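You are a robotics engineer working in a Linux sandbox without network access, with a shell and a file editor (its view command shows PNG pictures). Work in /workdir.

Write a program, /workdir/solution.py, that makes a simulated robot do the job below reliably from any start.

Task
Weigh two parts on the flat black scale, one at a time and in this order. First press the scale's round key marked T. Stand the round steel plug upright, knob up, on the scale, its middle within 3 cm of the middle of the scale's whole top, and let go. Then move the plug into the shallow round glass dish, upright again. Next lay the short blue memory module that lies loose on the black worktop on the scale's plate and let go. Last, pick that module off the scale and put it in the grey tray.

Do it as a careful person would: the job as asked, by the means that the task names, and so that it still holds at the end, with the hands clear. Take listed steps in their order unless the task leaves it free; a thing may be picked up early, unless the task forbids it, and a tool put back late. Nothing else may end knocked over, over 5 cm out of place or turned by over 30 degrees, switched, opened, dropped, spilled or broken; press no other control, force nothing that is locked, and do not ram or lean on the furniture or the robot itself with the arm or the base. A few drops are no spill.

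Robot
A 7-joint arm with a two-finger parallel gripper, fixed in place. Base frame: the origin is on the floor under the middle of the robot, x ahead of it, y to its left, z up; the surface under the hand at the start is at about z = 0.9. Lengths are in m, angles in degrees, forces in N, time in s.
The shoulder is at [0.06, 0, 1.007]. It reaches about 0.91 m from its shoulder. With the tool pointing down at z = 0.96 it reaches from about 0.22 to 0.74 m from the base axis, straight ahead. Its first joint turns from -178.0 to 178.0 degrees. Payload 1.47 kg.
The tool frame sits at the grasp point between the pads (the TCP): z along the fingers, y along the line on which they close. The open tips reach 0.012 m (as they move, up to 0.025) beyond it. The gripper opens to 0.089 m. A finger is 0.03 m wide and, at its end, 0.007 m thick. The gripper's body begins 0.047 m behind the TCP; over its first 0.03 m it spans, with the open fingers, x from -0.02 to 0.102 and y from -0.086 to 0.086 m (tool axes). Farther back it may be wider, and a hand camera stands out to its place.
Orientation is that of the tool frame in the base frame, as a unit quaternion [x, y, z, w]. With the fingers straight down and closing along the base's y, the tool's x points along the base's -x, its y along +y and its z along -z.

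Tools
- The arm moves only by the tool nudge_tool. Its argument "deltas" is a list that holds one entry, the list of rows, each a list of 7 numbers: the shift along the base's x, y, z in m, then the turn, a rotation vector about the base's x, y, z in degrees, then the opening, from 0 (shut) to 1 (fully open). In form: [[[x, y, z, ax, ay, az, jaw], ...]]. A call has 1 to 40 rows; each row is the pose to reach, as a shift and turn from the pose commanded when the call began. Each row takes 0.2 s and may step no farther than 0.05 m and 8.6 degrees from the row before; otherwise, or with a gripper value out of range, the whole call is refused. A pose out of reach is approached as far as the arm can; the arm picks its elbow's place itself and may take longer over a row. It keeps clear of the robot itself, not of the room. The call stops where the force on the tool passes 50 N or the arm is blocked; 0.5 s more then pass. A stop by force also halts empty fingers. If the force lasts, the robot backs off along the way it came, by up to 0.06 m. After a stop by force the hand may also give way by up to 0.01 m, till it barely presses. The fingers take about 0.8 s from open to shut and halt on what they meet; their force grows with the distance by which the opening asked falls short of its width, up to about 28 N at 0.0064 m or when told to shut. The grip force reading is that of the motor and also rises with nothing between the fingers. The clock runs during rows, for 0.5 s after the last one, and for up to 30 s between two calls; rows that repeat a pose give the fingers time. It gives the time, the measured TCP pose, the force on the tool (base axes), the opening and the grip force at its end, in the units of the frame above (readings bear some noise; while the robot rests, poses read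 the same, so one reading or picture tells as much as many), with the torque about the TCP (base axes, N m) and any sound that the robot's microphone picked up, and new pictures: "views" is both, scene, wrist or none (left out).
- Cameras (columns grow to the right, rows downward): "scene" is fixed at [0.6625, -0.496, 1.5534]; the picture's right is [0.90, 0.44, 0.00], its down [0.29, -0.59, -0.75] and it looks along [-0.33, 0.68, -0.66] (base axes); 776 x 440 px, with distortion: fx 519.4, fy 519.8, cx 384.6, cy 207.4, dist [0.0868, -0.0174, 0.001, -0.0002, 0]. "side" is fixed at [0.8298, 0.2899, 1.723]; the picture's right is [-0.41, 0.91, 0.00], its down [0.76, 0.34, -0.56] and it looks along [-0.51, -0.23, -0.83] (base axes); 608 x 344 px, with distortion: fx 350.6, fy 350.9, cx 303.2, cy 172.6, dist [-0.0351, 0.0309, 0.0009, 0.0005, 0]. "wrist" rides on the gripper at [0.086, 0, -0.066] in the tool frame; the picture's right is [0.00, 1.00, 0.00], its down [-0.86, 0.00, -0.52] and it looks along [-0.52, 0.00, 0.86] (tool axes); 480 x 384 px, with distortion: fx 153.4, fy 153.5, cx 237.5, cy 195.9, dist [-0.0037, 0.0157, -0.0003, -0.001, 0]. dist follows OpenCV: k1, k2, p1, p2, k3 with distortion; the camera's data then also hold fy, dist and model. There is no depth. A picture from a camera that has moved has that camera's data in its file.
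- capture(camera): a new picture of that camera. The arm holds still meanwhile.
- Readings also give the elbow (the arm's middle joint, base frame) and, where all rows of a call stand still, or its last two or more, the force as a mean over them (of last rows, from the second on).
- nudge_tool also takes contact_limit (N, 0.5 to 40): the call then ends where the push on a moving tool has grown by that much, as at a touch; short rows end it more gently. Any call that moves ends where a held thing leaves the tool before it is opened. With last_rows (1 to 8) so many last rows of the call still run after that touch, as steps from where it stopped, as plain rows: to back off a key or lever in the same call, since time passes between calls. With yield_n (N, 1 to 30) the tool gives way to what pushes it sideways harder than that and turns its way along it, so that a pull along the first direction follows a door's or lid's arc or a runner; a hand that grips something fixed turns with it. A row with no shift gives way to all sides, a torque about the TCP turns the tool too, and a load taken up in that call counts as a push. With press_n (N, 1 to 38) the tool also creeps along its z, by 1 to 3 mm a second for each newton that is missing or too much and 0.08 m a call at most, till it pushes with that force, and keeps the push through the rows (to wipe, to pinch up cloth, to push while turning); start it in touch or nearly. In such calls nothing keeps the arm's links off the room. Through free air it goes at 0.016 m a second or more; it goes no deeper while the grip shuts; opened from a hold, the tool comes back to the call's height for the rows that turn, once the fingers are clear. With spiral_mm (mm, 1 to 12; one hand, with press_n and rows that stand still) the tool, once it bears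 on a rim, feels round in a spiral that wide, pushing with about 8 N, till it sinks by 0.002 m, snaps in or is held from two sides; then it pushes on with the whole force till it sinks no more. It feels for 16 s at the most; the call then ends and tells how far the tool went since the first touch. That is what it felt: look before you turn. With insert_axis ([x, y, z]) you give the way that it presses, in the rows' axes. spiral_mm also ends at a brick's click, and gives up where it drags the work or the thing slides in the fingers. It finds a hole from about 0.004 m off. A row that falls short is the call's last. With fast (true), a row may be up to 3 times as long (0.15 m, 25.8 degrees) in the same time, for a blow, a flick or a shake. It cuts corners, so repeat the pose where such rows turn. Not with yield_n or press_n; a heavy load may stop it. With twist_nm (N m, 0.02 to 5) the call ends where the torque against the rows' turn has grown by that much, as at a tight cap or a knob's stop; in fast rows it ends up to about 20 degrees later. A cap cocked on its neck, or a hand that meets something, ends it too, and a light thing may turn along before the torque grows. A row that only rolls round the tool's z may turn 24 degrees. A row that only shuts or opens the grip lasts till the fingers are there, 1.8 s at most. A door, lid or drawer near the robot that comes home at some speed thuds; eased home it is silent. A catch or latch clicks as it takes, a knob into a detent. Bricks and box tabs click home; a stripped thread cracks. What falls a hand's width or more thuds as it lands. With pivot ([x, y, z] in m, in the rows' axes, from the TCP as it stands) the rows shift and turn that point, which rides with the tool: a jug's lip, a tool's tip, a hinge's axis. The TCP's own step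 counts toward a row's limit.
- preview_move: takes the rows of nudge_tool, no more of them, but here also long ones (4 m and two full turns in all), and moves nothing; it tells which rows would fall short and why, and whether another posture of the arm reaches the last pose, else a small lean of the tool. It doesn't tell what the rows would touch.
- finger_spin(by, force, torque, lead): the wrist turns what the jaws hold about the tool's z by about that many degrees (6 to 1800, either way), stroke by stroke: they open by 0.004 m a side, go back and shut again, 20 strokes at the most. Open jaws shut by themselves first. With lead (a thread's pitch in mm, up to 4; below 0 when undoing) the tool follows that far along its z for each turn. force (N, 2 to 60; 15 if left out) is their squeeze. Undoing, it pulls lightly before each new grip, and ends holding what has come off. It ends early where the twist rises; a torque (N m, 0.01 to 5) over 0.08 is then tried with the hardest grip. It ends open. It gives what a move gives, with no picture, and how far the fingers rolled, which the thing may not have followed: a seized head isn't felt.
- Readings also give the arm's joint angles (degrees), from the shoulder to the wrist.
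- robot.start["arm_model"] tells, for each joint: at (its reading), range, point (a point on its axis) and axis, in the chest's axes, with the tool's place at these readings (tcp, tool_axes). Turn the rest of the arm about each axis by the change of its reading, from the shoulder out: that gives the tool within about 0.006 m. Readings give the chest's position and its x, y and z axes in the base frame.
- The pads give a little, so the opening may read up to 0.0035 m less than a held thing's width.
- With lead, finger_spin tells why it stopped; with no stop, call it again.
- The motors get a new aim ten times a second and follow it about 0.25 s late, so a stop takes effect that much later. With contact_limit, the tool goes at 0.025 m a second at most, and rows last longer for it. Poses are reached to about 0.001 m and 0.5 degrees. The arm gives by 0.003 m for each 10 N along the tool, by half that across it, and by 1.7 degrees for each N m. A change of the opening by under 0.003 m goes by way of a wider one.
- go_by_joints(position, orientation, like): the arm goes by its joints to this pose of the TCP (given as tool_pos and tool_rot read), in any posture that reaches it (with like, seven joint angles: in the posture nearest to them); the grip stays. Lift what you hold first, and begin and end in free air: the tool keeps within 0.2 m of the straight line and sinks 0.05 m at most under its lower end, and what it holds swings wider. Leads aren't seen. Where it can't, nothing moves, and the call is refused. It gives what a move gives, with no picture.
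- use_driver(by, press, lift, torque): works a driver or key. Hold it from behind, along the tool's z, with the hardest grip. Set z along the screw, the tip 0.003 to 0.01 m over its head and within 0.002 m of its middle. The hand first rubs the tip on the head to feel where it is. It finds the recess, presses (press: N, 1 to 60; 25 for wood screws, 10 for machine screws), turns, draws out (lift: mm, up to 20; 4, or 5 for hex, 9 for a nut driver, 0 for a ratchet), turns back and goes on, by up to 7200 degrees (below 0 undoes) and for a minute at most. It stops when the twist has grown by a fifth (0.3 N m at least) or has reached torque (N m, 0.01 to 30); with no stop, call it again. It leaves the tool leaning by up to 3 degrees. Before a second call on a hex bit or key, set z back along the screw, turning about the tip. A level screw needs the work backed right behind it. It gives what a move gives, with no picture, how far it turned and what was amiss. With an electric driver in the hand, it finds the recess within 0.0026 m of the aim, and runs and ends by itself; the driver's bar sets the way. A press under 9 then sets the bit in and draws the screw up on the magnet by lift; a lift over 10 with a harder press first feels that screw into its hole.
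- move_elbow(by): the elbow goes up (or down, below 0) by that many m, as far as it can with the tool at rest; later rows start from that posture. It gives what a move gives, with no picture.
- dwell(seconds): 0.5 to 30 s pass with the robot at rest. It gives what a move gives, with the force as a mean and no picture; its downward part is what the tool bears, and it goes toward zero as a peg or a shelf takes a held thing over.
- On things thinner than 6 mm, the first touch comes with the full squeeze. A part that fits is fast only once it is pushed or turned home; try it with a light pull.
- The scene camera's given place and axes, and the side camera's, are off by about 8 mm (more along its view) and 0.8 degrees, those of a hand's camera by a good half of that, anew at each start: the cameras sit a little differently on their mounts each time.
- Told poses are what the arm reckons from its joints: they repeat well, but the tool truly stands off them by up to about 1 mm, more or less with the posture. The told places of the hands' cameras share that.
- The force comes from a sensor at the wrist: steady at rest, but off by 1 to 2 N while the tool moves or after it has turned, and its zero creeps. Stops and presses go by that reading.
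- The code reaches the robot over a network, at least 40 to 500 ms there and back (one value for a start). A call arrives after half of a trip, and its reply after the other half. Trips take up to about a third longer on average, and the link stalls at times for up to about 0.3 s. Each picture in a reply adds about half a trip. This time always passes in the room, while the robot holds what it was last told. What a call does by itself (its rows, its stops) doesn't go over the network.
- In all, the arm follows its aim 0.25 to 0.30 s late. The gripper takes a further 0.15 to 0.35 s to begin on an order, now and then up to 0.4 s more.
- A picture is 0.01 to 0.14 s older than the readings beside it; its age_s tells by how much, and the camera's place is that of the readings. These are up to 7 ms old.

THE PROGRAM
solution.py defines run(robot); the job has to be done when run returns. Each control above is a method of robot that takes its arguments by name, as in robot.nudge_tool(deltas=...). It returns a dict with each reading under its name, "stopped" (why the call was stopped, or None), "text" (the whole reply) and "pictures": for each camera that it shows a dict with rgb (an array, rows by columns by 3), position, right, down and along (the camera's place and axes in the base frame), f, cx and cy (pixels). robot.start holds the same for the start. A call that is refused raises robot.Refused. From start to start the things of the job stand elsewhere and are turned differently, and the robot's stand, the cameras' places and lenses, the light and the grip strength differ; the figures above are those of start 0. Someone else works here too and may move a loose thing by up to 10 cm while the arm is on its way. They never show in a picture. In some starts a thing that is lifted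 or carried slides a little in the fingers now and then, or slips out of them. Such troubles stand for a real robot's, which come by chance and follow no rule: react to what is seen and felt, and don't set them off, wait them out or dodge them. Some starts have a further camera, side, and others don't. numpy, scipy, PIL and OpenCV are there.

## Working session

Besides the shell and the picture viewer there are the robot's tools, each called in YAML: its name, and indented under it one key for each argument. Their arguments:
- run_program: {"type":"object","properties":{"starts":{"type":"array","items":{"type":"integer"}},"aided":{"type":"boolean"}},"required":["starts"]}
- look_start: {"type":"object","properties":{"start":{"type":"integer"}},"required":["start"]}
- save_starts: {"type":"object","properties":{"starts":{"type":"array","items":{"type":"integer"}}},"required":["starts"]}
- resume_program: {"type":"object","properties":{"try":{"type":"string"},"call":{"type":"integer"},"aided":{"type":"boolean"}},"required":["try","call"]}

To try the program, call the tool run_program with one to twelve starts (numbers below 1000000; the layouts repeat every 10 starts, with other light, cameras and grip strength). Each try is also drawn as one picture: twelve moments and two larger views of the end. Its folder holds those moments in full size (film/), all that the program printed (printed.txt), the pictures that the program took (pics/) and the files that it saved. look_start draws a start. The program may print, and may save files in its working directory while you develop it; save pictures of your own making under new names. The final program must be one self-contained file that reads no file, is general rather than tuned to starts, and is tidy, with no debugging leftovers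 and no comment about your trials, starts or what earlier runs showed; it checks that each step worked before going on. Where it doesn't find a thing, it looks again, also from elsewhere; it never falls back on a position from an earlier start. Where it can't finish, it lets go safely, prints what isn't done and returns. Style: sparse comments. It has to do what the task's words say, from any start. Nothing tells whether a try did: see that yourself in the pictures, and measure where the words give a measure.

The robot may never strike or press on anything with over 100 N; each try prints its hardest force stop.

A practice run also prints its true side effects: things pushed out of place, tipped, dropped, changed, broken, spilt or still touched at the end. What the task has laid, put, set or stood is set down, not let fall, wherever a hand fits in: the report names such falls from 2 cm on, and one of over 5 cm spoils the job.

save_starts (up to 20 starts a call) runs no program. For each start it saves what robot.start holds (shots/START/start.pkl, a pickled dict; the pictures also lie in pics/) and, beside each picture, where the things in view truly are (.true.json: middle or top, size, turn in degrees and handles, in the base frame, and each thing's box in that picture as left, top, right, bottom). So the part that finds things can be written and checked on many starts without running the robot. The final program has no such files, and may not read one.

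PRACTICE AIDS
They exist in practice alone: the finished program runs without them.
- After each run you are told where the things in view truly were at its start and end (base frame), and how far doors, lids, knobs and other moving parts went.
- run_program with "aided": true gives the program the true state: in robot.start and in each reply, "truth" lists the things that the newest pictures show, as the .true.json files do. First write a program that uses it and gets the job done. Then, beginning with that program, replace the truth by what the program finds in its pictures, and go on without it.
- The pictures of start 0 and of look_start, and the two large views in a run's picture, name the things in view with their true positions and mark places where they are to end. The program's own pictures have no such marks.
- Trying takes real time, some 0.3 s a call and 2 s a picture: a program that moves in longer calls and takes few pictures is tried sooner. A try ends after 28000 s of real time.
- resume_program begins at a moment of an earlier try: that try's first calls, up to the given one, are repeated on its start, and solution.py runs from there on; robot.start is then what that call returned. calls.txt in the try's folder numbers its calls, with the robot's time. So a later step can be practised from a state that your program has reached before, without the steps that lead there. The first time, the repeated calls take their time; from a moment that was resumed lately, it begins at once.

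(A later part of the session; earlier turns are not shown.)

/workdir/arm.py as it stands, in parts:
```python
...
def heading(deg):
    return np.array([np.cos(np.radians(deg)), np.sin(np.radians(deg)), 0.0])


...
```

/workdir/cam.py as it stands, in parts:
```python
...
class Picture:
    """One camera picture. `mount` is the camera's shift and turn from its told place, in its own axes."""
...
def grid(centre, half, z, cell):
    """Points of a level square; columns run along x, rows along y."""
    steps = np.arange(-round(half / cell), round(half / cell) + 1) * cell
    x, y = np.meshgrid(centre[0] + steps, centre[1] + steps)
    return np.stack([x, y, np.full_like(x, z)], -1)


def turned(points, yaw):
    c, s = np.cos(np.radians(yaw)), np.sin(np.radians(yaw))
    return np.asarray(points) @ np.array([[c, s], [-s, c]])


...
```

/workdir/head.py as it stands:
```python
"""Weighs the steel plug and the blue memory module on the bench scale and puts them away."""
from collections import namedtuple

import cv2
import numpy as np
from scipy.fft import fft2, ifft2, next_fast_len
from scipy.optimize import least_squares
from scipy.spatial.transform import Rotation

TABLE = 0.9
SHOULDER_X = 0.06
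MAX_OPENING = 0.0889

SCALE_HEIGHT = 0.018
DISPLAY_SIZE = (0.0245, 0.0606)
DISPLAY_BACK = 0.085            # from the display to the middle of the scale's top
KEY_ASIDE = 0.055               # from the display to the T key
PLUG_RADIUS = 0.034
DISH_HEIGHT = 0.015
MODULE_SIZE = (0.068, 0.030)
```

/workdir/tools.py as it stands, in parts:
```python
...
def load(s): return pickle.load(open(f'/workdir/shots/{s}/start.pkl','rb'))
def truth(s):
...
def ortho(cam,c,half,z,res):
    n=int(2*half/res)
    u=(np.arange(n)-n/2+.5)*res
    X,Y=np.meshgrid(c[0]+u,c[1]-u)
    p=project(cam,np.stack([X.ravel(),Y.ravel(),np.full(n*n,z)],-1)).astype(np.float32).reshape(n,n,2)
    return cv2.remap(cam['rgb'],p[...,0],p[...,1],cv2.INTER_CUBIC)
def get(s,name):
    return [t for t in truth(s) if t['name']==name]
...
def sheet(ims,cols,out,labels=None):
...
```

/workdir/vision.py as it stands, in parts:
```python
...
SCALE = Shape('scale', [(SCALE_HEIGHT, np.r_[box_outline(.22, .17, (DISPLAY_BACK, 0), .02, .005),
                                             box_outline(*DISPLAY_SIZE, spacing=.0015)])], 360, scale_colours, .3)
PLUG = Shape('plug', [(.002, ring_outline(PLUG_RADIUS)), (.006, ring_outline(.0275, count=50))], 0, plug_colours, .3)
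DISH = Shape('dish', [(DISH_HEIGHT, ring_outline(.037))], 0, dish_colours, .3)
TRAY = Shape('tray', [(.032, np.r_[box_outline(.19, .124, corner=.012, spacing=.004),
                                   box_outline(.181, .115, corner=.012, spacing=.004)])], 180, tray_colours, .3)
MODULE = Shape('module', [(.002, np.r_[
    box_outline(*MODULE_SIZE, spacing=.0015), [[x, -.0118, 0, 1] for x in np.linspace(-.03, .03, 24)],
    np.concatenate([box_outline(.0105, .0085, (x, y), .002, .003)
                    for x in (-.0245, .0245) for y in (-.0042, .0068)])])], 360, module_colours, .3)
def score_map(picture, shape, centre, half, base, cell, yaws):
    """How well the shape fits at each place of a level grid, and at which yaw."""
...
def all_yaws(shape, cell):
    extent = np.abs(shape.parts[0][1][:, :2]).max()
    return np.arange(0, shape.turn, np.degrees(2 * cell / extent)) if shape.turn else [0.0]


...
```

```bash
cd /workdir; cat cam.py vision.py
```

```text
# ---------------------------------------------------------------- pictures

class Picture:
    """One camera picture. `mount` is the camera's shift and turn from its told place, in its own axes."""

    def __init__(self, data, mount=None, opening=None):
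        self.data = data
        self.rgb = np.asarray(data['rgb'], np.float32)
        self.place(np.zeros(6) if mount is None else mount)
        self.clear = np.ones(self.rgb.shape[:2], np.float32)
        if opening is not None:
            self.hide_hand(opening)

    def place(self, mount):
        told = np.array([self.data[k] for k in ('right', 'down', 'along')], float)
        self.origin = np.asarray(self.data['position'], float) + mount[:3] @ told
        self.axes = Rotation.from_rotvec(mount[3:]).as_matrix().T @ told

    def lens(self, q):
        d = self.data
        depth = np.maximum(q[..., 2], 1e-3)
        x, y = q[..., 0] / depth, q[..., 1] / depth
        k1, k2, p1, p2, k3 = d.get('dist', np.zeros(5))
        r2 = np.minimum(x * x + y * y, 5.0)
        gain = 1 + r2 * (k1 + r2 * (k2 + r2 * k3))
        u = x * gain + 2 * p1 * x * y + p2 * (r2 + 2 * x * x)
        v = y * gain + 2 * p2 * x * y + p1 * (r2 + 2 * y * y)
        return np.stack([d['f'] * u + d['cx'], d.get('fy', d['f']) * v + d['cy']], -1)

    def project(self, points):
        return self.lens((np.asarray(points) - self.origin) @ self.axes.T)

    def hide_hand(self, opening):
        """Marks the pixels that the gripper's fingers and body cover."""
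        tool_to_camera = np.array([[0, 1, 0], [-.856, 0, -.517], [-.517, 0, .856]])
        tip = tip_reach(opening)
        sections = [(tip + .003, .012), (tip - .015, .013), (tip - .021, .019), (tip - .05, .033), (-.05, .06)]
        for side in (1, -1):
            rings = [[(x, side * (opening / 2 + y), z) for x in (-.018, .018) for y in (-.004, thick)]
                     for z, thick in sections]
            for a, b in zip(rings, rings[1:]):
                pixels = self.lens((np.array(a + b) - [.0863, 0, -.065]) @ tool_to_camera.T)
                cv2.fillConvexPoly(self.clear, cv2.convexHull(pixels.astype(np.int32)), 0)
        self.clear[int(self.data['cy'] + .6 * self.data['f']):] = 0

    def sample(self, points, image=None):
        """The colours at a 2-D array of points in the room, and whether each point is in view."""
        pixels = self.project(points).astype(np.float32)
        u, v = pixels[..., 0], pixels[..., 1]
        image = self.rgb if image is None else image
        return (cv2.remap(image, u, v, cv2.INTER_CUBIC, borderMode=cv2.BORDER_REPLICATE),
                cv2.remap(self.clear, u, v, cv2.INTER_LINEAR) > .99)


def grid(centre, half, z, cell):
    """Points of a level square; columns run along x, rows along y."""
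    steps = np.arange(-round(half / cell), round(half / cell) + 1) * cell
    x, y = np.meshgrid(centre[0] + steps, centre[1] + steps)
    return np.stack([x, y, np.full_like(x, z)], -1)


def turned(points, yaw):
    c, s = np.cos(np.radians(yaw)), np.sin(np.radians(yaw))
    return np.asarray(points) @ np.array([[c, s], [-s, c]])


def box_outline(length, width, centre=(0, 0), corner=.003, spacing=.002):
    """Rows of [x, y, outward normal] along the straight parts of a rectangle."""
    rows = []
    for axis, across, along in ((0, length, width), (1, width, length)):
        for side in (1, -1):
            for t in np.linspace(corner - along / 2, along / 2 - corner, int(along / spacing)):
                rows.append([side * across / 2, t, side, 0] if axis == 0 else [t, side * across / 2, 0, side])
    return np.array(rows) + [*centre, 0, 0]


def ring_outline(radius, centre=(0, 0), count=120):
    a = np.linspace(0, 2 * np.pi, count, endpoint=False)
    return np.c_[radius * np.cos(a) + centre[0], radius * np.sin(a) + centre[1], np.cos(a), np.sin(a)]

# ---------------------------------------------------------------- finding things

def blur(image, sigma):
    return cv2.GaussianBlur(image, (0, 0), sigma)


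def ramp(value, low, high):
    return np.clip((value - low) / (high - low), 0, 1)


def band_mean(image, seen, inner, outer, cell):
    """At each place, the mean of the image over the ring between two radii."""
    r = np.hypot(*grid((0, 0), outer, 0, cell)[..., :2].T)
    kernel = ((r >= inner) & (r <= outer)).astype(np.float32)
    weight = seen.astype(np.float32)
    return cv2.filter2D(image * weight, -1, kernel) / (cv2.filter2D(weight, -1, kernel) + .02 * kernel.sum())


def brightness(rgb):
    return np.log(np.maximum(rgb.mean(-1), 0) + 12)


def yellowness(rgb):
    return (rgb[..., :2].mean(-1) - rgb[..., 2]) / (np.maximum(rgb.mean(-1), 0) + 15)


def blueness(rgb):
    return (rgb[..., 2] - rgb[..., :2].max(-1)) / (np.maximum(rgb.mean(-1), 0) + 25)


def edge_field(rgb, seen, sharpness):
    """Edge direction as a complex number of doubled angle; its size is near 1 on any clean edge or line."""
    grey = rgb.mean(-1)
    layers = np.dstack([grey, 1.5 * (rgb[..., 2] - grey), 1.5 * (rgb[..., 0] - rgb[..., 1])]) / np.sqrt(
        np.maximum(blur(grey, 3 * sharpness), 0) + 20)[..., None]
    layers = blur(layers, .7 * sharpness)
    gx, gy = cv2.Sobel(layers, -1, 1, 0), cv2.Sobel(layers, -1, 0, 1)
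    seen = cv2.erode(seen.astype(np.uint8), np.ones((3, 3), np.uint8), iterations=int(sharpness + 1))
    parts = np.dstack([(gx * gx - gy * gy).sum(-1), 2 * (gx * gy).sum(-1), (gx * gx + gy * gy).sum(-1)])
    real, imag, energy = cv2.split(blur(parts * seen[..., None], .8 * sharpness))
    noise = np.percentile(energy[seen > 0], 25) if seen.any() else 1.0
    return 1.4 * (real + 1j * imag) / (energy + blur(energy, 3 * sharpness) + 2 * noise + 1e-4)


def scale_colours(rgb, seen, cell):
    light = brightness(rgb)
    return ramp(band_mean(light, seen, 0, .012, cell) - band_mean(light, seen, .034, .044, cell), 0, .3)


def plug_colours(rgb, seen, cell):
    inside = band_mean(yellowness(rgb), seen, .012, .03, cell)
    around = band_mean(yellowness(rgb), seen, .04, .05, cell)
    shine = band_mean(brightness(rgb), seen, .012, .03, cell) - band_mean(brightness(rgb), seen, .04, .05, cell)
    return .4 + .6 * np.maximum(ramp(around - inside, .01, .07), ramp(shine, .1, .4))


def dish_colours(rgb, seen, cell):
    inside = band_mean(yellowness(rgb), seen, 0, .028, cell)
    around = band_mean(yellowness(rgb), seen, .041, .05, cell)
    shade = band_mean(brightness(rgb), seen, 0, .028, cell) - band_mean(brightness(rgb), seen, .041, .05, cell)
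    return 1 - .5 * np.maximum(ramp(around - inside, .08, .16), ramp(np.abs(shade), .4, .8))


def tray_colours(rgb, seen, cell):
    return ramp(band_mean(brightness(rgb), seen, 0, .05, cell), np.log(40), np.log(70))


def module_colours(rgb, seen, cell):
    blue = np.maximum(blueness(rgb), -.05)
    return ramp(band_mean(blue, seen, 0, .028, cell) - band_mean(blue, seen, .038, .05, cell), -.005, .04)


Shape = namedtuple('Shape', 'name parts turn colours good')
Found = namedtuple('Found', 'place yaw score')

# Parts are (height over what the thing stands on, outline); turn is the angle after which it repeats.
SCALE = Shape('scale', [(SCALE_HEIGHT, np.r_[box_outline(.22, .17, (DISPLAY_BACK, 0), .02, .005),
                                             box_outline(*DISPLAY_SIZE, spacing=.0015)])], 360, scale_colours, .3)
PLUG = Shape('plug', [(.002, ring_outline(PLUG_RADIUS)), (.006, ring_outline(.0275, count=50))], 0, plug_colours, .3)
DISH = Shape('dish', [(DISH_HEIGHT, ring_outline(.037))], 0, dish_colours, .3)
TRAY = Shape('tray', [(.032, np.r_[box_outline(.19, .124, corner=.012, spacing=.004),
                                   box_outline(.181, .115, corner=.012, spacing=.004)])], 180, tray_colours, .3)
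MODULE = Shape('module', [(.002, np.r_[
    box_outline(*MODULE_SIZE, spacing=.0015), [[x, -.0118, 0, 1] for x in np.linspace(-.03, .03, 24)],
    np.concatenate([box_outline(.0105, .0085, (x, y), .002, .003)
                    for x in (-.0245, .0245) for y in (-.0042, .0068)])])], 360, module_colours, .3)


def score_map(picture, shape, centre, half, base, cell, yaws):
    """How well the shape fits at each place of a level grid, and at which yaw."""
    layers = []
    for height, outline in shape.parts:
        points = grid(centre, half, base + height, cell)
        rgb, seen = picture.sample(points)
        if not layers:
            colours = shape.colours(rgb, seen, cell)
            size = next_fast_len(len(rgb) + int(np.abs(outline[:, :2]).max() * 1.2 / cell))
        pixel = (picture.origin[2] - base) / picture.data['f']
        field = edge_field(rgb, seen, max(.8, .7 * pixel / cell))
        layers.append((fft2(field.astype(np.complex64), (size, size)), outline))
    count = sum(len(outline) for _, outline in layers)
    best = np.full(seen.shape, -1.0, np.float32)
    best_yaw = np.zeros(seen.shape, np.float32)
    for yaw in yaws:
        total = 0
        for spectrum, outline in layers:
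            cells = np.rint(-turned(outline[:, :2], yaw) / cell).astype(int) % size
            kernel = np.zeros((size, size), np.complex64)
            np.add.at(kernel, (cells[:, 1], cells[:, 0]), (turned(outline[:, 2:], yaw) @ [1, -1j]) ** 2)
            total = total + spectrum * fft2(kernel)
        score = ifft2(total).real[:len(best), :len(best)] / count
        best_yaw[score > best] = yaw
        best = np.maximum(best, score)
    return best * colours, best_yaw


def all_yaws(shape, cell):
    extent = np.abs(shape.parts[0][1][:, :2]).max()
    return np.arange(0, shape.turn, np.degrees(2 * cell / extent)) if shape.turn else [0.0]


def peak(picture, shape, centre, half, base, cell, yaws):
    margin = np.abs(shape.parts[0][1][:, :2]).max() * 1.2 + .012
    score, yaw = score_map(picture, shape, centre, half + margin, base, cell, yaws)
    points = grid(centre, half + margin, base, cell)
    score[np.hypot(*(points[..., :2] - centre[:2]).T).T > half] = -1
    k = np.unravel_index(score.argmax(), score.shape)
    return Found(points[k], float(yaw[k]), float(score[k]))


def find(picture, shape, near, within, bases):
    """The best fit of the shape near a place, standing on any of the given heights."""
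    cell = .002 if shape is SCALE or shape is TRAY else .001
    rough = max((peak(picture, shape, near, within, base, cell, all_yaws(shape, cell)) for base in bases),
                key=lambda f: f.score)
    yaws = rough.yaw + np.linspace(-3, 3, 9) if shape.turn else [0.0]
    return peak(picture, shape, rough.place, 3 * cell, rough.place[2], cell / 2, yaws)
```

```bash
cd /workdir; cat dev_collect.py t_cal.py t_vis.py tools.py
```

```text
import pickle
LOG=[]
def run(robot):
    a=Arm(robot); T={}
    def upd(tag=None):
        for t in a.reply.get('truth',[]):
            n=t['name']
            if n=='laptop memory module' and t['size'][2]<.0025: n='green'
            if n in ('plug','glass dish','laptop memory module','laptop tray','bench scale','bench scale pan','bench scale tare button','green'):
                c=np.array(t.get('centre',t.get('top')))
                if n in T and not a.holding and np.linalg.norm(c[:2]-T[n]['c'][:2])>.012 and tag not in ('onscale','indish','modscale','intray'): print('MOVED',n,T[n]['c'],T[n].get('yaw'),c,t.get('yaw'),tag)
                T[n]=dict(t,c=c)
        if tag: LOG.append(dict(tag=tag,cam=a.reply['pictures']['wrist'],opening=a.opening,pos=a.position,rot=a.reply['tool_rot'],truth={k:dict(v) for k,v in T.items()}))
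    def snap(pose,tag,**kw):
        a.move(pose,rest=1,picture=True,**kw)
        if 'wrist' not in a.reply.get('pictures',{}): a.move(picture=True)
        upd(tag)
    def look(p,tag,z=1.0,off=.05,yaw=None,**kw):
        yaw=azimuth(p)+80 if yaw is None else yaw
        snap(np.r_[at(p,z)+off*heading(yaw),yaw,0,0],tag,**kw)
    def inhand(n):
        print('   inhand',n,(a.rotation.inv().apply(T[n]['c']-a.position)*1000).round(1),T[n]['tilt'],T[n]['yaw'],a.opening)
    upd()
    def tipspose(c,z,yaw,roll=0,w=.038):
        return np.r_[at(c,z)-attitude(yaw,0,roll).apply([0,0,tip_reach(w)]),yaw,0,roll]
    try:
        S=np.array([SHOULDER_X,0,0])
        a.unwind(at(S+.4*heading(25),1.18),105)
        for az in (70,45,20,-5):
            snap(np.r_[at(S+.42*heading(az),1.11),az+80,0,0],'survey',width=0)
        pan=T['bench scale pan']['c']; C=pan-.019*heading(45); disp=C-.085*heading(45)
        for rel,z,off in ((30,1.05,.02),(110,.99,.07),(200,1.04,.06),(110,1.08,0)):
            look(disp,'calib',z,off,azimuth(disp)+rel)
        look(C,'scale',1.05,.03)
        K=T['bench scale tare button']['c']; y=azimuth(K)+80
        a.move(np.r_[at(K,.975),y,0,0]); a.move(np.r_[at(K,.953),y,0,0]); a.touch(np.r_[at(K,.938),y,0,0],6); print('click' in a.reply['text'],a.tips())
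        a.shift(.06)
        def pick_plug(tag):
            look(T['plug']['c'],tag,width=.05)
            look(T['plug']['c'],tag,z=.975,off=.02)
            P=T['plug']['c']; base=T['plug']['foot_top_z'][0]; y=a.pose[3]
            a.move(np.r_[at(P,base+.06),y,0,0]); a.move(np.r_[at(P,base+.035),y,0,0],contact_limit=5,step=.005)
            a.move(width=0); a.holding=True
            snap(np.r_[at(P,.979),y,0,0],'held'); inhand('plug')
        def carry(fn,pick):
            for k in range(4):
                try:
                    pick(); fn(); return
                except Slipped:
                    print('SLIPPED',a.reply['text']); a.holding=False; a.shift(.04,width=.05); snap(a.pose,'slipped'); print({k:(v['c'],v.get('tilt')) for k,v in T.items()})
        def to_scale():
            look(C,'scale_held',.979,.07); inhand('plug'); y=a.pose[3]
            a.move(np.r_[at(C,.96),y,0,0]); a.touch(np.r_[at(C,.945),y,0,0]); print('scale touch',a.position[2])
            a.holding=False; a.move(width=.05); a.shift(.04); look(C,'onscale',1.04,.03)
        carry(to_scale,lambda:pick_plug('plug'))
        def to_dish():
            look(T['glass dish']['c'],'dish_held',.979,.085); inhand('plug')
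            look(T['glass dish']['c'],'dish_held',.979,.065); inhand('plug')
            D=T['glass dish']['c']; y=a.pose[3]; u=heading(y)
            o=a.rotation.inv().apply(T['plug']['c']-a.position)+[0,0,.0135]
            def pose(s,z,tilt): return np.r_[at(D,z)+u*s-attitude(y,tilt).apply(o+[-.034,0,0]),y,tilt,0]
            a.move(np.r_[at(D,.979),y,0,0]); a.move(pose(.028,.921,15)); print('enter',a.touch(pose(.028,.911,15),3,.001))
            a.move(pose(.038,.911,15),step=.0015)
            print('level',a.follow([pose(.038+.002*k,.911,15*(1-k)) for k in np.linspace(0,1,16)],contact_limit=4))
            a.touch(pose(.0395,.897,0),step=.0008); print('dish touch',a.position[2]-o[2])
            a.holding=False; a.move(width=.04); a.shift(.05); look(D,'indish',1.0,.05); print(T['plug']['c'],T['plug']['tilt'],T['glass dish']['c']-D)
        carry(to_dish,lambda:pick_plug('plug_on'))
        mod='laptop memory module'
        def pick_mod(tag):
            a.move(np.r_[a.pose[:2],1.03,a.pose[3:]],width=.038)
            look(T[mod]['c'],tag,1.03,.03)
            y=(T[mod]['yaw']-azimuth(T[mod]['c'])-15)%180+azimuth(T[mod]['c'])+15
            look(T[mod]['c'],tag,.97,.02,y)
            M=T[mod]['c']; b=M[2]; H=[]
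            for roll in (10,-10):
                a.move(tipspose(M,b+.01,y,roll)); a.touch(tipspose(M,b-.01,y,roll)); H.append(a.tips()); a.shift(.006)
            h=np.min(H,0); roll=.8*np.degrees(np.arctan2(h[1]-h[0],.038)); print('h',h,roll)
            a.move(tipspose(M,h.mean()+.005,y,roll)); a.touch(tipspose(M,h.mean()-.004,y,roll),step=.0005)
            a.move(width=0); a.holding=True; print('grip',a.opening)
            a.shift(.01,step=.003); snap(np.r_[at(M,.971),y,0,0],'modheld'); inhand(mod)
        def mod_scale():
            look(pan,'scale_modheld',.971,.07); inhand(mod); y=a.pose[3]
            a.move(np.r_[at(pan,.971),y,0,0]); a.move(tipspose(pan,.926,y)); a.touch(tipspose(pan,.914,y)); print(a.tips())
            a.shift(.0008); a.holding=False; a.move(width=.038); a.shift(.04); look(pan,'modscale',1.04,.03)
        carry(mod_scale,lambda:pick_mod('module'))
        def mod_tray():
            look(T['laptop tray']['c'],'tray_held',.971,.09); inhand(mod)
            Y=T['laptop tray']; s=np.sign((Y['c']-T['green']['c'])@heading(Y['yaw'])); p=Y['c']+.04*s*heading(Y['yaw'])
            y=(Y['yaw']-azimuth(p)-15)%180+azimuth(p)+15
            a.move(np.r_[at(p,.971),y,0,0]); a.move(tipspose(p,.912,y)); a.touch(tipspose(p,.898,y)); print(a.tips())
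            a.shift(.0012); a.holding=False; a.move(width=.038); a.shift(.06); look(Y['c'],'intray',1.04,.03); print(T[mod]['c'],p)
        def pm():
            if not any(l['tag']=='tray' for l in LOG): look(T['laptop tray']['c'],'tray',1.04,.03)
            pick_mod('module_on')
        carry(mod_tray,pm)
    finally:
        pickle.dump(LOG,open('log.pkl','wb'))
from tools import *
exec(open('head.py').read()+open('arm.py').read()+open('cam.py').read())
def edge_pixels(pic,P,N,span):
    t=np.linspace(-span,span,41)
    pts=P[:,None]+t[None,:,None]*N[:,None]
    c,ok=pic.sample(pts)
    g=-np.gradient(cv2.GaussianBlur(c[...,1],(0,0),1.5,sigmaY=.01),axis=1)
    k=np.clip(g.argmax(1),1,39); i=np.arange(len(k))
    a,b,cc=g[i,k-1],g[i,k],g[i,k+1]
    off=(k+np.clip(.5*(a-cc)/np.minimum(a-2*b+cc,-1e-6),-1,1)-20)*span/20
    good=ok.all(1)&(b>.3*np.median(b))
    Q=P+off[:,None]*N; T=np.cross([0,0,1.],N)
    px=pic.project(Q); tan=pic.project(Q+.001*T)-px; nrm=tan[:,::-1]*[1,-1]/np.linalg.norm(tan,axis=1)[:,None]
    return px,nrm,good
def model(q):
    o=box_outline(.06,.025); o[:,0]*=q[3]/.06; o[:,1]*=q[4]/.025
    return np.c_[turned(o[:,:2],q[2])+q[:2],np.full(len(o),q[5])],np.c_[turned(o[:,2:],q[2]),np.zeros(len(o))]
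M={}
for s in (0,1,3,4,5,6):
    L=pickle.load(open(f'runs/006_start{s}/log.pkl','rb'))
    pics=[Picture(l['cam'],None,l['opening']) for l in L if l['tag'] in('calib','scale','onscale','modscale')][1:]
    tr=L[5]['truth']; C=tr['bench scale pan']['c']-.019*heading(45)
    d=C-.084*heading(45)
    x=np.r_[np.zeros(6),d[:2],135,.06,.025,.918]
    for span in (.009,.005,.003,.003):
        P,N=model(x[6:]); obs=[edge_pixels(p,P,N,span) for p in pics]
        def res(x):
            P,_=model(x[6:]); r=[]
            for p,(px,n,g) in zip(pics,obs):
                p.place(x[:6]); r.append(((p.project(P)-px)*n).sum(1)[g])
            return np.r_[np.concatenate(r),x[:3]/.004*.3,x[3:6]/.008*.3,(x[11]-.918)/.0005]
        o=least_squares(res,x,loss='soft_l1',f_scale=.3,x_scale=np.r_[[.001]*8,1,.001,.001,.001]); x=o.x; r=res(x)
    K=tr['bench scale tare button']['c']
    print(s,'mount',(x[:3]*1000).round(1),np.degrees(x[3:6]).round(2),'disp-C',(turned(x[6:8]-C[:2],45)*1000).round(1),'disp-K',(turned(x[6:8]-K[:2],45)*1000).round(1),x[8].round(2),(x[9:]*1000).round(2),'mad',np.median(abs(r)).round(3),[round(np.median(abs(((p.project(model(x[6:])[0])-px)*n).sum(1)[g])),2) for p,(px,n,g) in zip(pics,obs)])
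    M[s]=x[:6]
pickle.dump(M,open('mounts.pkl','wb'))
from tools import *
import sys,time
exec(open('head.py').read()+open('arm.py').read()+open('cam.py').read()+open('vision.py').read())
M=pickle.load(open('mounts.pkl','rb'))
m='laptop memory module'
CASES={'plug':(PLUG,'plug'),'onscale':(PLUG,'plug'),'plug_on':(PLUG,'plug'),'indish':(PLUG,'plug'),'dish_held':(DISH,'glass dish'),'module':(MODULE,m),'module_on':(MODULE,m),'modscale':(MODULE,m),'intray':(MODULE,m),'slipped':(MODULE,m),'tray':(TRAY,'laptop tray'),'tray_held':(TRAY,'laptop tray'),'scale':(SCALE,'bench scale pan'),'scale_held':(SCALE,'bench scale pan')}
LL={s:pickle.load(open(f'runs/006_start{s}/log.pkl','rb')) for s in M}
for tag,(shape,name) in CASES.items():
    if len(sys.argv)>1 and shape.name not in sys.argv: continue
    out=[]; t0=time.time()
    for s,L in LL.items():
        for l in [l for l in L if l['tag']==tag][:2]:
            t=l['truth'][name]; c=t['c'].copy(); base=t.get('foot_top_z',[.9])[0]
            if shape is SCALE: c=c-.104*heading(45); t=dict(t,yaw=45)
            if shape is MODULE: base=c[2]-.0015
            p=Picture(l['cam'],M[s],l['opening'])
            f=find(p,shape,c+[.02,-.01,0],.12,[base])
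            cell=.002 if shape is SCALE or shape is TRAY else .001
            sm,_=score_map(p,shape,c,.25,base,cell,all_yaws(shape,cell)); g=grid(c,.25,0,cell); sm[np.hypot(g[...,0]-c[0],g[...,1]-c[1])<(.045 if shape is MODULE else .02)]=0
            e=(f.place-c)[:2]*1000; dy=(f.yaw-t['yaw']+90)%180-90 if shape.turn else 0
            out.append(f"{s}:{f.score:.2f}/{sm.max():.2f} {np.linalg.norm(e):.1f}mm"+(f" {dy:.0f}d" if shape.turn else ''))
    print(tag,f'{time.time()-t0:.0f}s',' | '.join(out))
import pickle, json, numpy as np, cv2, glob
def load(s): return pickle.load(open(f'/workdir/shots/{s}/start.pkl','rb'))
def truth(s):
    out={}
    for c in ('scene','wrist','side'):
        try: t=json.load(open(f'/workdir/shots/{s}/pics/000_{c}.true.json'))
        except FileNotFoundError: continue
        for th in t['things']:
            k=th['name']; 
            key=(k,tuple(th.get('centre',th.get('top'))))
            out.setdefault(key,th)
    return list(out.values())
def project(cam,P):
    P=np.atleast_2d(np.array(P,float))-cam['position']
    z=P@cam['along']; x=P@cam['right']/z; y=P@cam['down']/z
    k1,k2,p1,p2,k3=cam['dist']; r2=x*x+y*y; g=1+k1*r2+k2*r2**2+k3*r2**3
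    xd=x*g+2*p1*x*y+p2*(r2+2*x*x); yd=y*g+p1*(r2+2*y*y)+2*p2*x*y
    return np.stack([cam['f']*xd+cam['cx'],cam['fy']*yd+cam['cy']],-1)
def ortho(cam,c,half,z,res):
    n=int(2*half/res)
    u=(np.arange(n)-n/2+.5)*res
    X,Y=np.meshgrid(c[0]+u,c[1]-u)
    p=project(cam,np.stack([X.ravel(),Y.ravel(),np.full(n*n,z)],-1)).astype(np.float32).reshape(n,n,2)
    return cv2.remap(cam['rgb'],p[...,0],p[...,1],cv2.INTER_CUBIC)
def get(s,name):
    return [t for t in truth(s) if t['name']==name]
def loadpic(run,name):
    import os
    b=f'/workdir/runs/{run}/pics/{name}'
    c=json.load(open(b+'.json'))
    for k in ('position','right','down','along','dist'): c[k]=np.array(c[k],float)
    c['rgb']=cv2.imread(b+'.png')[:,:,::-1].copy(); return c
def sheet(ims,cols,out,labels=None):
    h=max(i.shape[0] for i in ims); w=max(i.shape[1] for i in ims)
    rows=-(-len(ims)//cols); S=np.zeros((rows*h,cols*w,3),np.uint8)
    for k,i in enumerate(ims):
        if i.ndim==2: i=np.dstack([i]*3)
        i=np.ascontiguousarray(np.clip(i,0,255).astype(np.uint8)[:,:,::-1])
        if labels: cv2.putText(i,str(labels[k]),(3,14),0,.45,(0,255,255),1)
        S[k//cols*h:k//cols*h+i.shape[0],k%cols*w:k%cols*w+i.shape[1]]=i
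    cv2.imwrite(out,S)
```

View /workdir/start0/pics/000_scene.png

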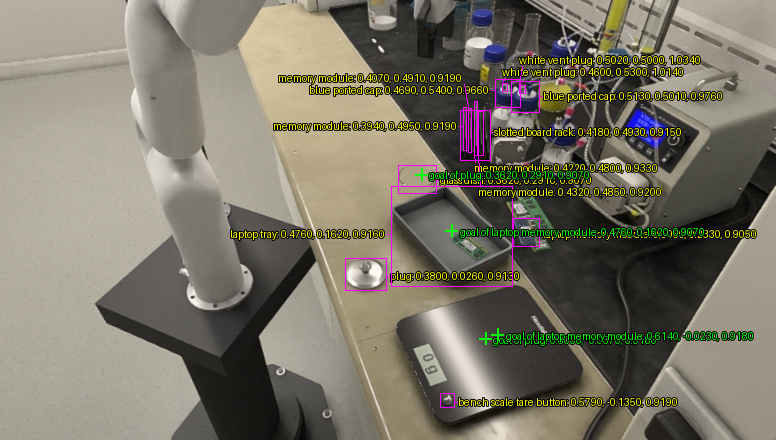

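```bash
cd /workdir; nproc; free -g; ls runs runs/006_start0 shots/0 shots/0/pics; python -c "
from tools import *
for s in range(20):
    st=load(s); o=[]
    for n in ('bench scale pan','plug','glass dish','laptop memory module','laptop tray'):
        for t in get(s,n):
            if n=='laptop memory module' and t['size'][2]<.0025: continue
            c=np.array(t.get('centre',t.get('top'))); o.append(f'{n.split()[-1]} r{np.hypot(c[0]-.06,c[1]):.2f} a{np.degrees(np.arctan2(c[1],c[0]-.06)):.0f}')
    print(s,list(st['pictures']),np.round(st['tool_pos'],2),o)
"
```

```text
2
               total        used        free      shared  buff/cache   available
Mem:               3           0           3           0           0           3
Swap:              0           0           0
runs:
002_start8
003_start2
004_start2
005_start2
006_start0
006_start1
006_start3
006_start4
006_start5
006_start6

runs/006_start0:
calls.txt
film
film.png
log.pkl
pics
printed.txt
solution.py

shots/0:
pics
start.pkl

shots/0/pics:
000_scene.json
000_scene.png
000_scene.true.json
000_side.json
000_side.png
000_side.true.json
000_wrist.json
000_wrist.png
000_wrist.true.json
0 ['scene', 'wrist', 'side'] [0.34 0.41 1.15] ['pan r0.55 a-2', 'plug r0.32 a5', 'dish r0.42 a44', 'module r0.58 a23', 'tray r0.45 a21']
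1 ['scene', 'wrist', 'side'] [0.4  0.24 1.2 ] ['pan r0.59 a8', 'plug r0.36 a29', 'dish r0.36 a66', 'module r0.66 a31', 'tray r0.49 a37']
2 ['scene', 'wrist', 'side'] [0.38 0.11 1.18] ['pan r0.59 a1', 'plug r0.35 a6', 'dish r0.32 a23', 'module r0.63 a25', 'tray r0.44 a33']
3 ['scene', 'wrist', 'side'] [ 0.36 -0.01  1.21] ['pan r0.63 a4', 'plug r0.44 a8', 'dish r0.38 a43', 'module r0.68 a27', 'tray r0.51 a26']
4 ['scene', 'wrist', 'side'] [0.38 0.1  1.13] ['pan r0.59 a-6', 'plug r0.36 a-3', 'dish r0.31 a48', 'module r0.60 a19', 'tray r0.45 a16']
5 ['scene', 'wrist', 'side'] [ 0.4  -0.12  1.14] ['pan r0.55 a-2', 'plug r0.29 a5', 'dish r0.32 a57', 'module r0.58 a23', 'tray r0.43 a19']
6 ['scene', 'wrist', 'side'] [0.33 0.32 1.2 ] ['pan r0.63 a4', 'plug r0.38 a12', 'dish r0.33 a45', 'module r0.68 a27', 'tray r0.51 a26']
7 ['scene', 'wrist', 'side'] [0.27 0.33 1.13] ['pan r0.59 a8', 'plug r0.31 a48', 'dish r0.52 a51', 'module r0.66 a31', 'tray r0.49 a31']
8 ['scene', 'wrist', 'side'] [ 0.37 -0.18  1.14] ['pan r0.66 a1', 'plug r0.43 a7', 'dish r0.35 a57', 'module r0.70 a23', 'tray r0.51 a25']
9 ['scene', 'wrist', 'side'] [ 0.39 -0.02  1.15] ['pan r0.55 a-2', 'plug r0.28 a6', 'dish r0.24 a72', 'module r0.58 a23', 'tray r0.41 a21']
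10 ['scene', 'wrist', 'side'] [ 0.41 -0.17  1.15] ['pan r0.55 a-2', 'plug r0.32 a5', 'dish r0.42 a44', 'module r0.58 a23', 'tray r0.45 a21']
11 ['scene', 'wrist', 'side'] [0.39 0.23 1.21] ['pan r0.59 a8', 'plug r0.36 a29', 'dish r0.36 a66', 'module r0.66 a31', 'tray r0.49 a37']
12 ['scene', 'wrist', 'side'] [0.4  0.24 1.2 ] ['pan r0.59 a1', 'plug r0.35 a6', 'dish r0.32 a23', 'module r0.63 a25', 'tray r0.44 a33']
13 ['scene', 'wrist', 'side'] [0.3  0.11 1.21] ['pan r0.63 a4', 'plug r0.44 a8', 'dish r0.38 a43', 'module r0.68 a27', 'tray r0.51 a26']
14 ['scene', 'wrist', 'side'] [ 0.39 -0.06  1.13] ['pan r0.59 a-6', 'plug r0.36 a-3', 'dish r0.31 a48', 'module r0.60 a19', 'tray r0.45 a16']
15 ['scene', 'wrist', 'side'] [0.38 0.11 1.11] ['pan r0.55 a-2', 'plug r0.29 a5', 'dish r0.32 a57', 'module r0.58 a23', 'tray r0.43 a19']
16 ['scene', 'wrist', 'side'] [ 0.45 -0.15  1.17] ['pan r0.63 a4', 'plug r0.38 a12', 'dish r0.33 a45', 'module r0.68 a27', 'tray r0.51 a26']
17 ['scene', 'wrist', 'side'] [0.36 0.24 1.2 ] ['pan r0.59 a8', 'plug r0.31 a48', 'dish r0.52 a51', 'module r0.66 a31', 'tray r0.49 a31']
18 ['scene', 'wrist', 'side'] [0.45 0.1  1.13] ['pan r0.66 a1', 'plug r0.43 a7', 'dish r0.35 a57', 'module r0.70 a23', 'tray r0.51 a25']
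19 ['scene', 'wrist', 'side'] [0.3  0.12 1.2 ] ['pan r0.55 a-2', 'plug r0.28 a6', 'dish r0.24 a72', 'module r0.58 a23', 'tray r0.41 a21']
```

```bash
cd /workdir; cat > t_survey.py <<'EOF'
from tools import *
import sys,time
exec(open('head.py').read()+open('arm.py').read()+open('cam.py').read()+open('vision.py').read())
m='laptop memory module'
CASES=[(SCALE,'bench scale pan',.003),(PLUG,'plug',.002),(DISH,'glass dish',.002),(TRAY,'laptop tray',.003),(MODULE,m,.0015)]
centre=np.array([.38,.15,0]); half=.5
for shape,name,cell in CASES:
  if len(sys.argv)>1 and shape.name not in sys.argv: continue
  for s in (0,1,3,4,5,6):
    t0=time.time()
    L=pickle.load(open(f'runs/006_start{s}/log.pkl','rb')); st=load(s)
    pics=[Picture(l['cam'],None,l['opening']) for l in L if l['tag']=='survey']+[Picture(st['pictures'][k]) for k in ('scene','side')]
    c=L[3]['truth'][name]['c'].copy()
    if shape is SCALE: c=c-.104*heading(45)
    g=grid(centre,half,0,cell); d=np.hypot(g[...,0]-c[0],g[...,1]-c[1]); r=np.hypot(g[...,0]-.06,g[...,1]); ok=(r>.18)&(r<.8)
    out=[]; maps=[]
    for p in pics:
        sm,_=score_map(p,shape,centre,half,.903 if shape is MODULE else .9,cell,all_yaws(shape,cell)); sm=sm*ok
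        out.append(f'{sm[d<.03].max():.2f}/{sm[d>.045].max():.2f}'); maps.append(sm)
    print(shape.name,s,' '.join(out),f'{time.time()-t0:.0f}s',flush=True)
EOF
python t_survey.py
```

```text
scale 0 0.00/0.24 0.00/0.29 0.00/0.35 0.73/0.55 0.79/0.41 0.80/0.49 4s
scale 1 0.00/0.33 0.00/0.32 0.66/0.45 0.59/0.37 0.82/0.54 0.80/0.47 4s
scale 3 0.00/0.31 0.00/0.31 0.21/0.40 0.72/0.46 0.68/0.46 0.74/0.58 4s
scale 4 0.00/0.24 0.00/0.28 0.00/0.30 0.82/0.63 0.79/0.48 0.61/0.41 4s
scale 5 0.00/0.25 0.00/0.27 0.00/0.32 0.81/0.60 0.78/0.52 0.74/0.45 4s
scale 6 0.00/0.34 0.00/0.30 0.20/0.40 0.74/0.50 0.80/0.54 0.73/0.50 3s
plug 0 0.00/0.29 0.00/0.52 0.70/0.32 0.61/0.34 0.64/0.33 0.64/0.43 2s
plug 1 0.00/0.23 0.70/0.29 0.60/0.33 0.60/0.25 0.55/0.37 0.59/0.30 1s
plug 3 0.00/0.21 0.00/0.22 0.67/0.33 0.40/0.24 0.58/0.33 0.62/0.29 1s
plug 4 0.00/0.29 0.00/0.60 0.65/0.32 0.64/0.31 0.68/0.29 0.51/0.43 1s
plug 5 0.00/0.28 0.04/0.55 0.60/0.32 0.59/0.33 0.60/0.29 0.58/0.37 1s
plug 6 0.00/0.21 0.03/0.25 0.62/0.33 0.68/0.27 0.59/0.37 0.64/0.29 2s
dish 0 0.35/0.31 0.47/0.37 0.23/0.35 0.22/0.40 0.51/0.44 0.64/0.44 1s
dish 1 0.49/0.29 0.32/0.33 0.36/0.37 0.33/0.33 0.48/0.38 0.50/0.36 1s
dish 3 0.29/0.36 0.52/0.32 0.51/0.33 0.34/0.38 0.66/0.49 0.36/0.39 1s
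dish 4 0.58/0.30 0.60/0.43 0.42/0.34 0.34/0.35 0.56/0.51 0.42/0.38 1s
dish 5 0.66/0.33 0.67/0.42 0.50/0.35 0.41/0.43 0.64/0.39 0.57/0.37 1s
dish 6 0.46/0.31 0.50/0.35 0.49/0.41 0.42/0.39 0.44/0.37 0.56/0.34 1s
tray 0 0.00/0.36 0.40/0.39 0.65/0.43 0.29/0.42 0.76/0.59 0.74/0.43 1s
tray 1 0.00/0.35 0.80/0.37 0.42/0.47 0.05/0.43 0.83/0.63 0.80/0.58 1s
tray 3 0.00/0.32 0.45/0.40 0.58/0.43 0.00/0.32 0.64/0.49 0.61/0.48 1s
tray 4 0.00/0.32 0.21/0.38 0.79/0.37 0.40/0.39 0.68/0.44 0.57/0.35 1s
tray 5 0.00/0.31 0.36/0.39 0.81/0.42 0.38/0.35 0.75/0.44 0.77/0.44 1s
tray 6 0.00/0.36 0.44/0.42 0.56/0.45 0.00/0.34 0.62/0.63 0.68/0.59 1s
module 0 0.00/0.17 0.23/0.37 0.47/0.25 0.00/0.23 0.47/0.34 0.47/0.34 5s
module 1 0.00/0.22 0.49/0.26 0.43/0.31 0.00/0.35 0.46/0.29 0.46/0.29 5s
module 3 0.00/0.12 0.23/0.22 0.46/0.26 0.00/0.21 0.57/0.32 0.45/0.28 5s
module 4 0.00/0.18 0.00/0.27 0.49/0.27 0.05/0.32 0.49/0.29 0.44/0.33 5s
module 5 0.00/0.16 0.22/0.30 0.48/0.26 0.00/0.40 0.49/0.35 0.43/0.35 5s
module 6 0.00/0.09 0.21/0.19 0.46/0.20 0.00/0.10 0.50/0.25 0.35/0.22 5s
```

```bash
cd /workdir; python -c "
from tools import *
exec(open('head.py').read()+open('arm.py').read()+open('cam.py').read())
st=load(0); print([j['range'] for j in st['arm_model']['joints']] if 'joints' in st['arm_model'] else st['arm_model'])
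for s in range(10):
    T={}
    for t in truth(s):
        n=t['name']
        if n=='laptop memory module' and t['size'][2]<.0025: n='green'
        T[n]=dict(t,c=np.array(t.get('centre',t.get('top'))))
    Y=T['laptop tray']; C=T['bench scale pan']['c']-.019*heading(45)
    def gap(p,r,c=Y['c'],yaw=Y['yaw'],h=(.095,.062)):
        q=np.abs(turned(p[:2]-c[:2],-yaw))-h; return round((np.linalg.norm(np.maximum(q,0))-r)*1000)
    b=lambda n:(turned(T[n]['c'][:2]-C[:2],-45)*1000).round().astype(int)
    print(s,'trayyaw',Y['yaw'],'green',(turned(T['green']['c'][:2]-Y['c'][:2],-Y['yaw'])*1000).round(),round((T['green']['yaw']-Y['yaw']+90)%180-90),'gap dish',gap(T['glass dish']['c'],.038),'plug',gap(T['plug']['c'],.034),'bench: tray',b('laptop tray'),'dish',b('glass dish'),'plug',b('plug'),'mod',b('laptop memory module'))
"; grep -h -A1 SLIPPED runs/006_start*/printed.txt | cut -c1-420; grep -h MOVED runs/006_start*/printed.txt
```

```text
{'at': [54.21, 6.41, 1.07, 79.72, -0.12, 93.85, -124.74], 'range': [[-175.0, 175.0], [-116.0, 118.0], [-175.0, 175.0], [-3.0, 181.0], [-175.0, 175.0], [-95.0, 178.0], [-175.0, 175.0]], 'point': [[0.06, 0.0, 0.0], [0.06, 0.0, 0.0], [0.0791, 0.0265, 0.2912], [0.1088, 0.0694, 0.2853], [0.3007, 0.3459, 0.3857], [0.3007, 0.3459, 0.3857], [0.344, 0.4083, 0.2888]], 'axis': [[0.0, 0.0, 1.0], [-0.8112, 0.5848, 0.0], [0.0653, 0.0906, 0.9937], [-0.8219, 0.5696, 0.0021], [0.5685, 0.8199, 0.0675], [-0.8218, 0.5698, 0.0], [0.0001, 0.0002, -1.0]], 'slides': [False, False, False, False, False, False, False], 'tcp': [0.344, 0.4084, 0.139], 'tool_axes': [[-1.0, -0.0002, -0.0001], [-0.0002, 1.0, 0.0002], [0.0001, 0.0002, -1.0]]}
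SLIPPED time_s: 169.7
tool_pos: [0.5, 0.2951, 0.971]
--
SLIPPED time_s: 197.7
tool_pos: [0.5046, 0.2687, 0.9315]
--
SLIPPED time_s: 228.0
tool_pos: [0.5054, 0.2605, 0.9311]
--
SLIPPED time_s: 125.1
tool_pos: [0.6573, 0.0604, 0.9707]
--
SLIPPED time_s: 203.6
tool_pos: [0.6006, 0.0254, 0.9726]
MOVED plug [0.38  0.026 0.913] -108.0 [0.443 0.009 0.913] -116.0 plug
MOVED laptop memory module [0.683 0.047 0.949] 85.0 [0.505 0.269 0.906] 167.0 slipped
MOVED laptop memory module [0.505 0.26  0.906] 165.0 [0.502 0.248 0.906] 165.0 slipped
MOVED laptop memory module [0.631 0.199 0.949] 117.0 [0.671 0.087 0.906] 118.0 slipped
MOVED laptop memory module [ 0.649 -0.06   0.948] 74.0 [0.613 0.001 0.92 ] 79.0 slippedTraceback (most recent call last):
  File "<string>", line 15, in <module>
    print(s,'trayyaw',Y['yaw'],'green',(turned(T['green']['c'][:2]-Y['c'][:2],-Y['yaw'])*1000).round(),round((T['green']['yaw']-Y['yaw']+90)%180-90),'gap dish',gap(T['glass dish']['c'],.038),'plug',gap(T['plug']['c'],.034),'bench: tray',b('laptop tray'),'dish',b('glass dish'),'plug',b('plug'),'mod',b('laptop memory module'))
                                               ~^^^^^^^^^
KeyError: 'green'
```

```bash
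cd /workdir; python -c "
from tools import *
exec(open('head.py').read()+open('arm.py').read()+open('cam.py').read())
for s in range(10):
    T={}
    for t in truth(s)+truth(s+10):
        n=t['name']
        if n=='laptop memory module' and t['size'][2]<.0025: n='green'
        T[n]=dict(t,c=np.array(t.get('centre',t.get('top'))))
    Y=T['laptop tray']; C=T['bench scale pan']['c']-.019*heading(45)
    def gap(p,r,c=Y['c'],yaw=Y['yaw'],h=(.095,.062)):
        q=np.abs(turned(p[:2]-c[:2],-yaw))-h; return round((np.linalg.norm(np.maximum(q,0))-r)*1000)
    b=lambda n:(turned(T[n]['c'][:2]-C[:2],-45)*1000).round().astype(int)
    g=((turned(T['green']['c'][:2]-Y['c'][:2],-Y['yaw'])*1000).round(),round((T['green']['yaw']-Y['yaw']+90)%180-90)) if 'green' in T else None
    print(s,'trayyaw',Y['yaw'],'green',g,'gap dish',gap(T['glass dish']['c'],.038),'plug',gap(T['plug']['c'],.034),'bench: tray',b('laptop tray'),'dish',b('glass dish'),'plug',b('plug'),'mod',b('laptop memory module'))
ims=[ortho(load(s)['pictures']['side'],[.47,.15],.36,.905,.0018) for s in (1,2,7,9,8,5)]
sheet(ims,3,'v/a.png',(1,2,7,9,8,5))
"
```

```text
0 trayyaw 146.0 green (array([-35., -19.]), 7) gap dish 34 plug 70 bench: tray [ 52 228] dish [ 62 400] plug [-113  199] mod [187 193]
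1 trayyaw 147.0 green (array([-36., -18.]), 7) gap dish 94 plug 47 bench: tray [ 26 288] dish [-120  483] plug [-115  261] mod [187 193]
2 trayyaw -45.0 green (array([-36., -19.]), 7) gap dish 33 plug 69 bench: tray [ 22 320] dish [-111  290] plug [-137  192] mod [187 193]
3 trayyaw -45.0 green (array([-35., -18.]), 7) gap dish 35 plug 28 bench: tray [ 21 240] dish [-79 397] plug [-103  137] mod [187 194]
4 trayyaw -26.0 green (array([-36., -19.]), 7) gap dish 118 plug 69 bench: tray [ 42 239] dish [-46 474] plug [-117  191] mod [187 194]
5 trayyaw 107.0 green (array([-35., -19.]), 7) gap dish 114 plug 55 bench: tray [ 30 221] dish [-42 472] plug [-139  224] mod [187 193]
6 trayyaw -45.0 green (array([-35., -18.]), 7) gap dish 76 plug 65 bench: tray [ 21 240] dish [-127  410] plug [-140  203] mod [187 194]
7 trayyaw -45.0 green (array([-36., -19.]), 7) gap dish 35 plug 77 bench: tray [ 21 240] dish [ 59 408] plug [-145  372] mod [187 193]
8 trayyaw -40.0 green (array([-36., -18.]), 7) gap dish 133 plug 53 bench: tray [ 21 282] dish [-115  529] plug [-121  192] mod [187 193]
9 trayyaw -45.0 green (array([-35., -18.]), 7) gap dish 168 plug 64 bench: tray [ 20 240] dish [-139  517] plug [-139  232] mod [187 193]
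```

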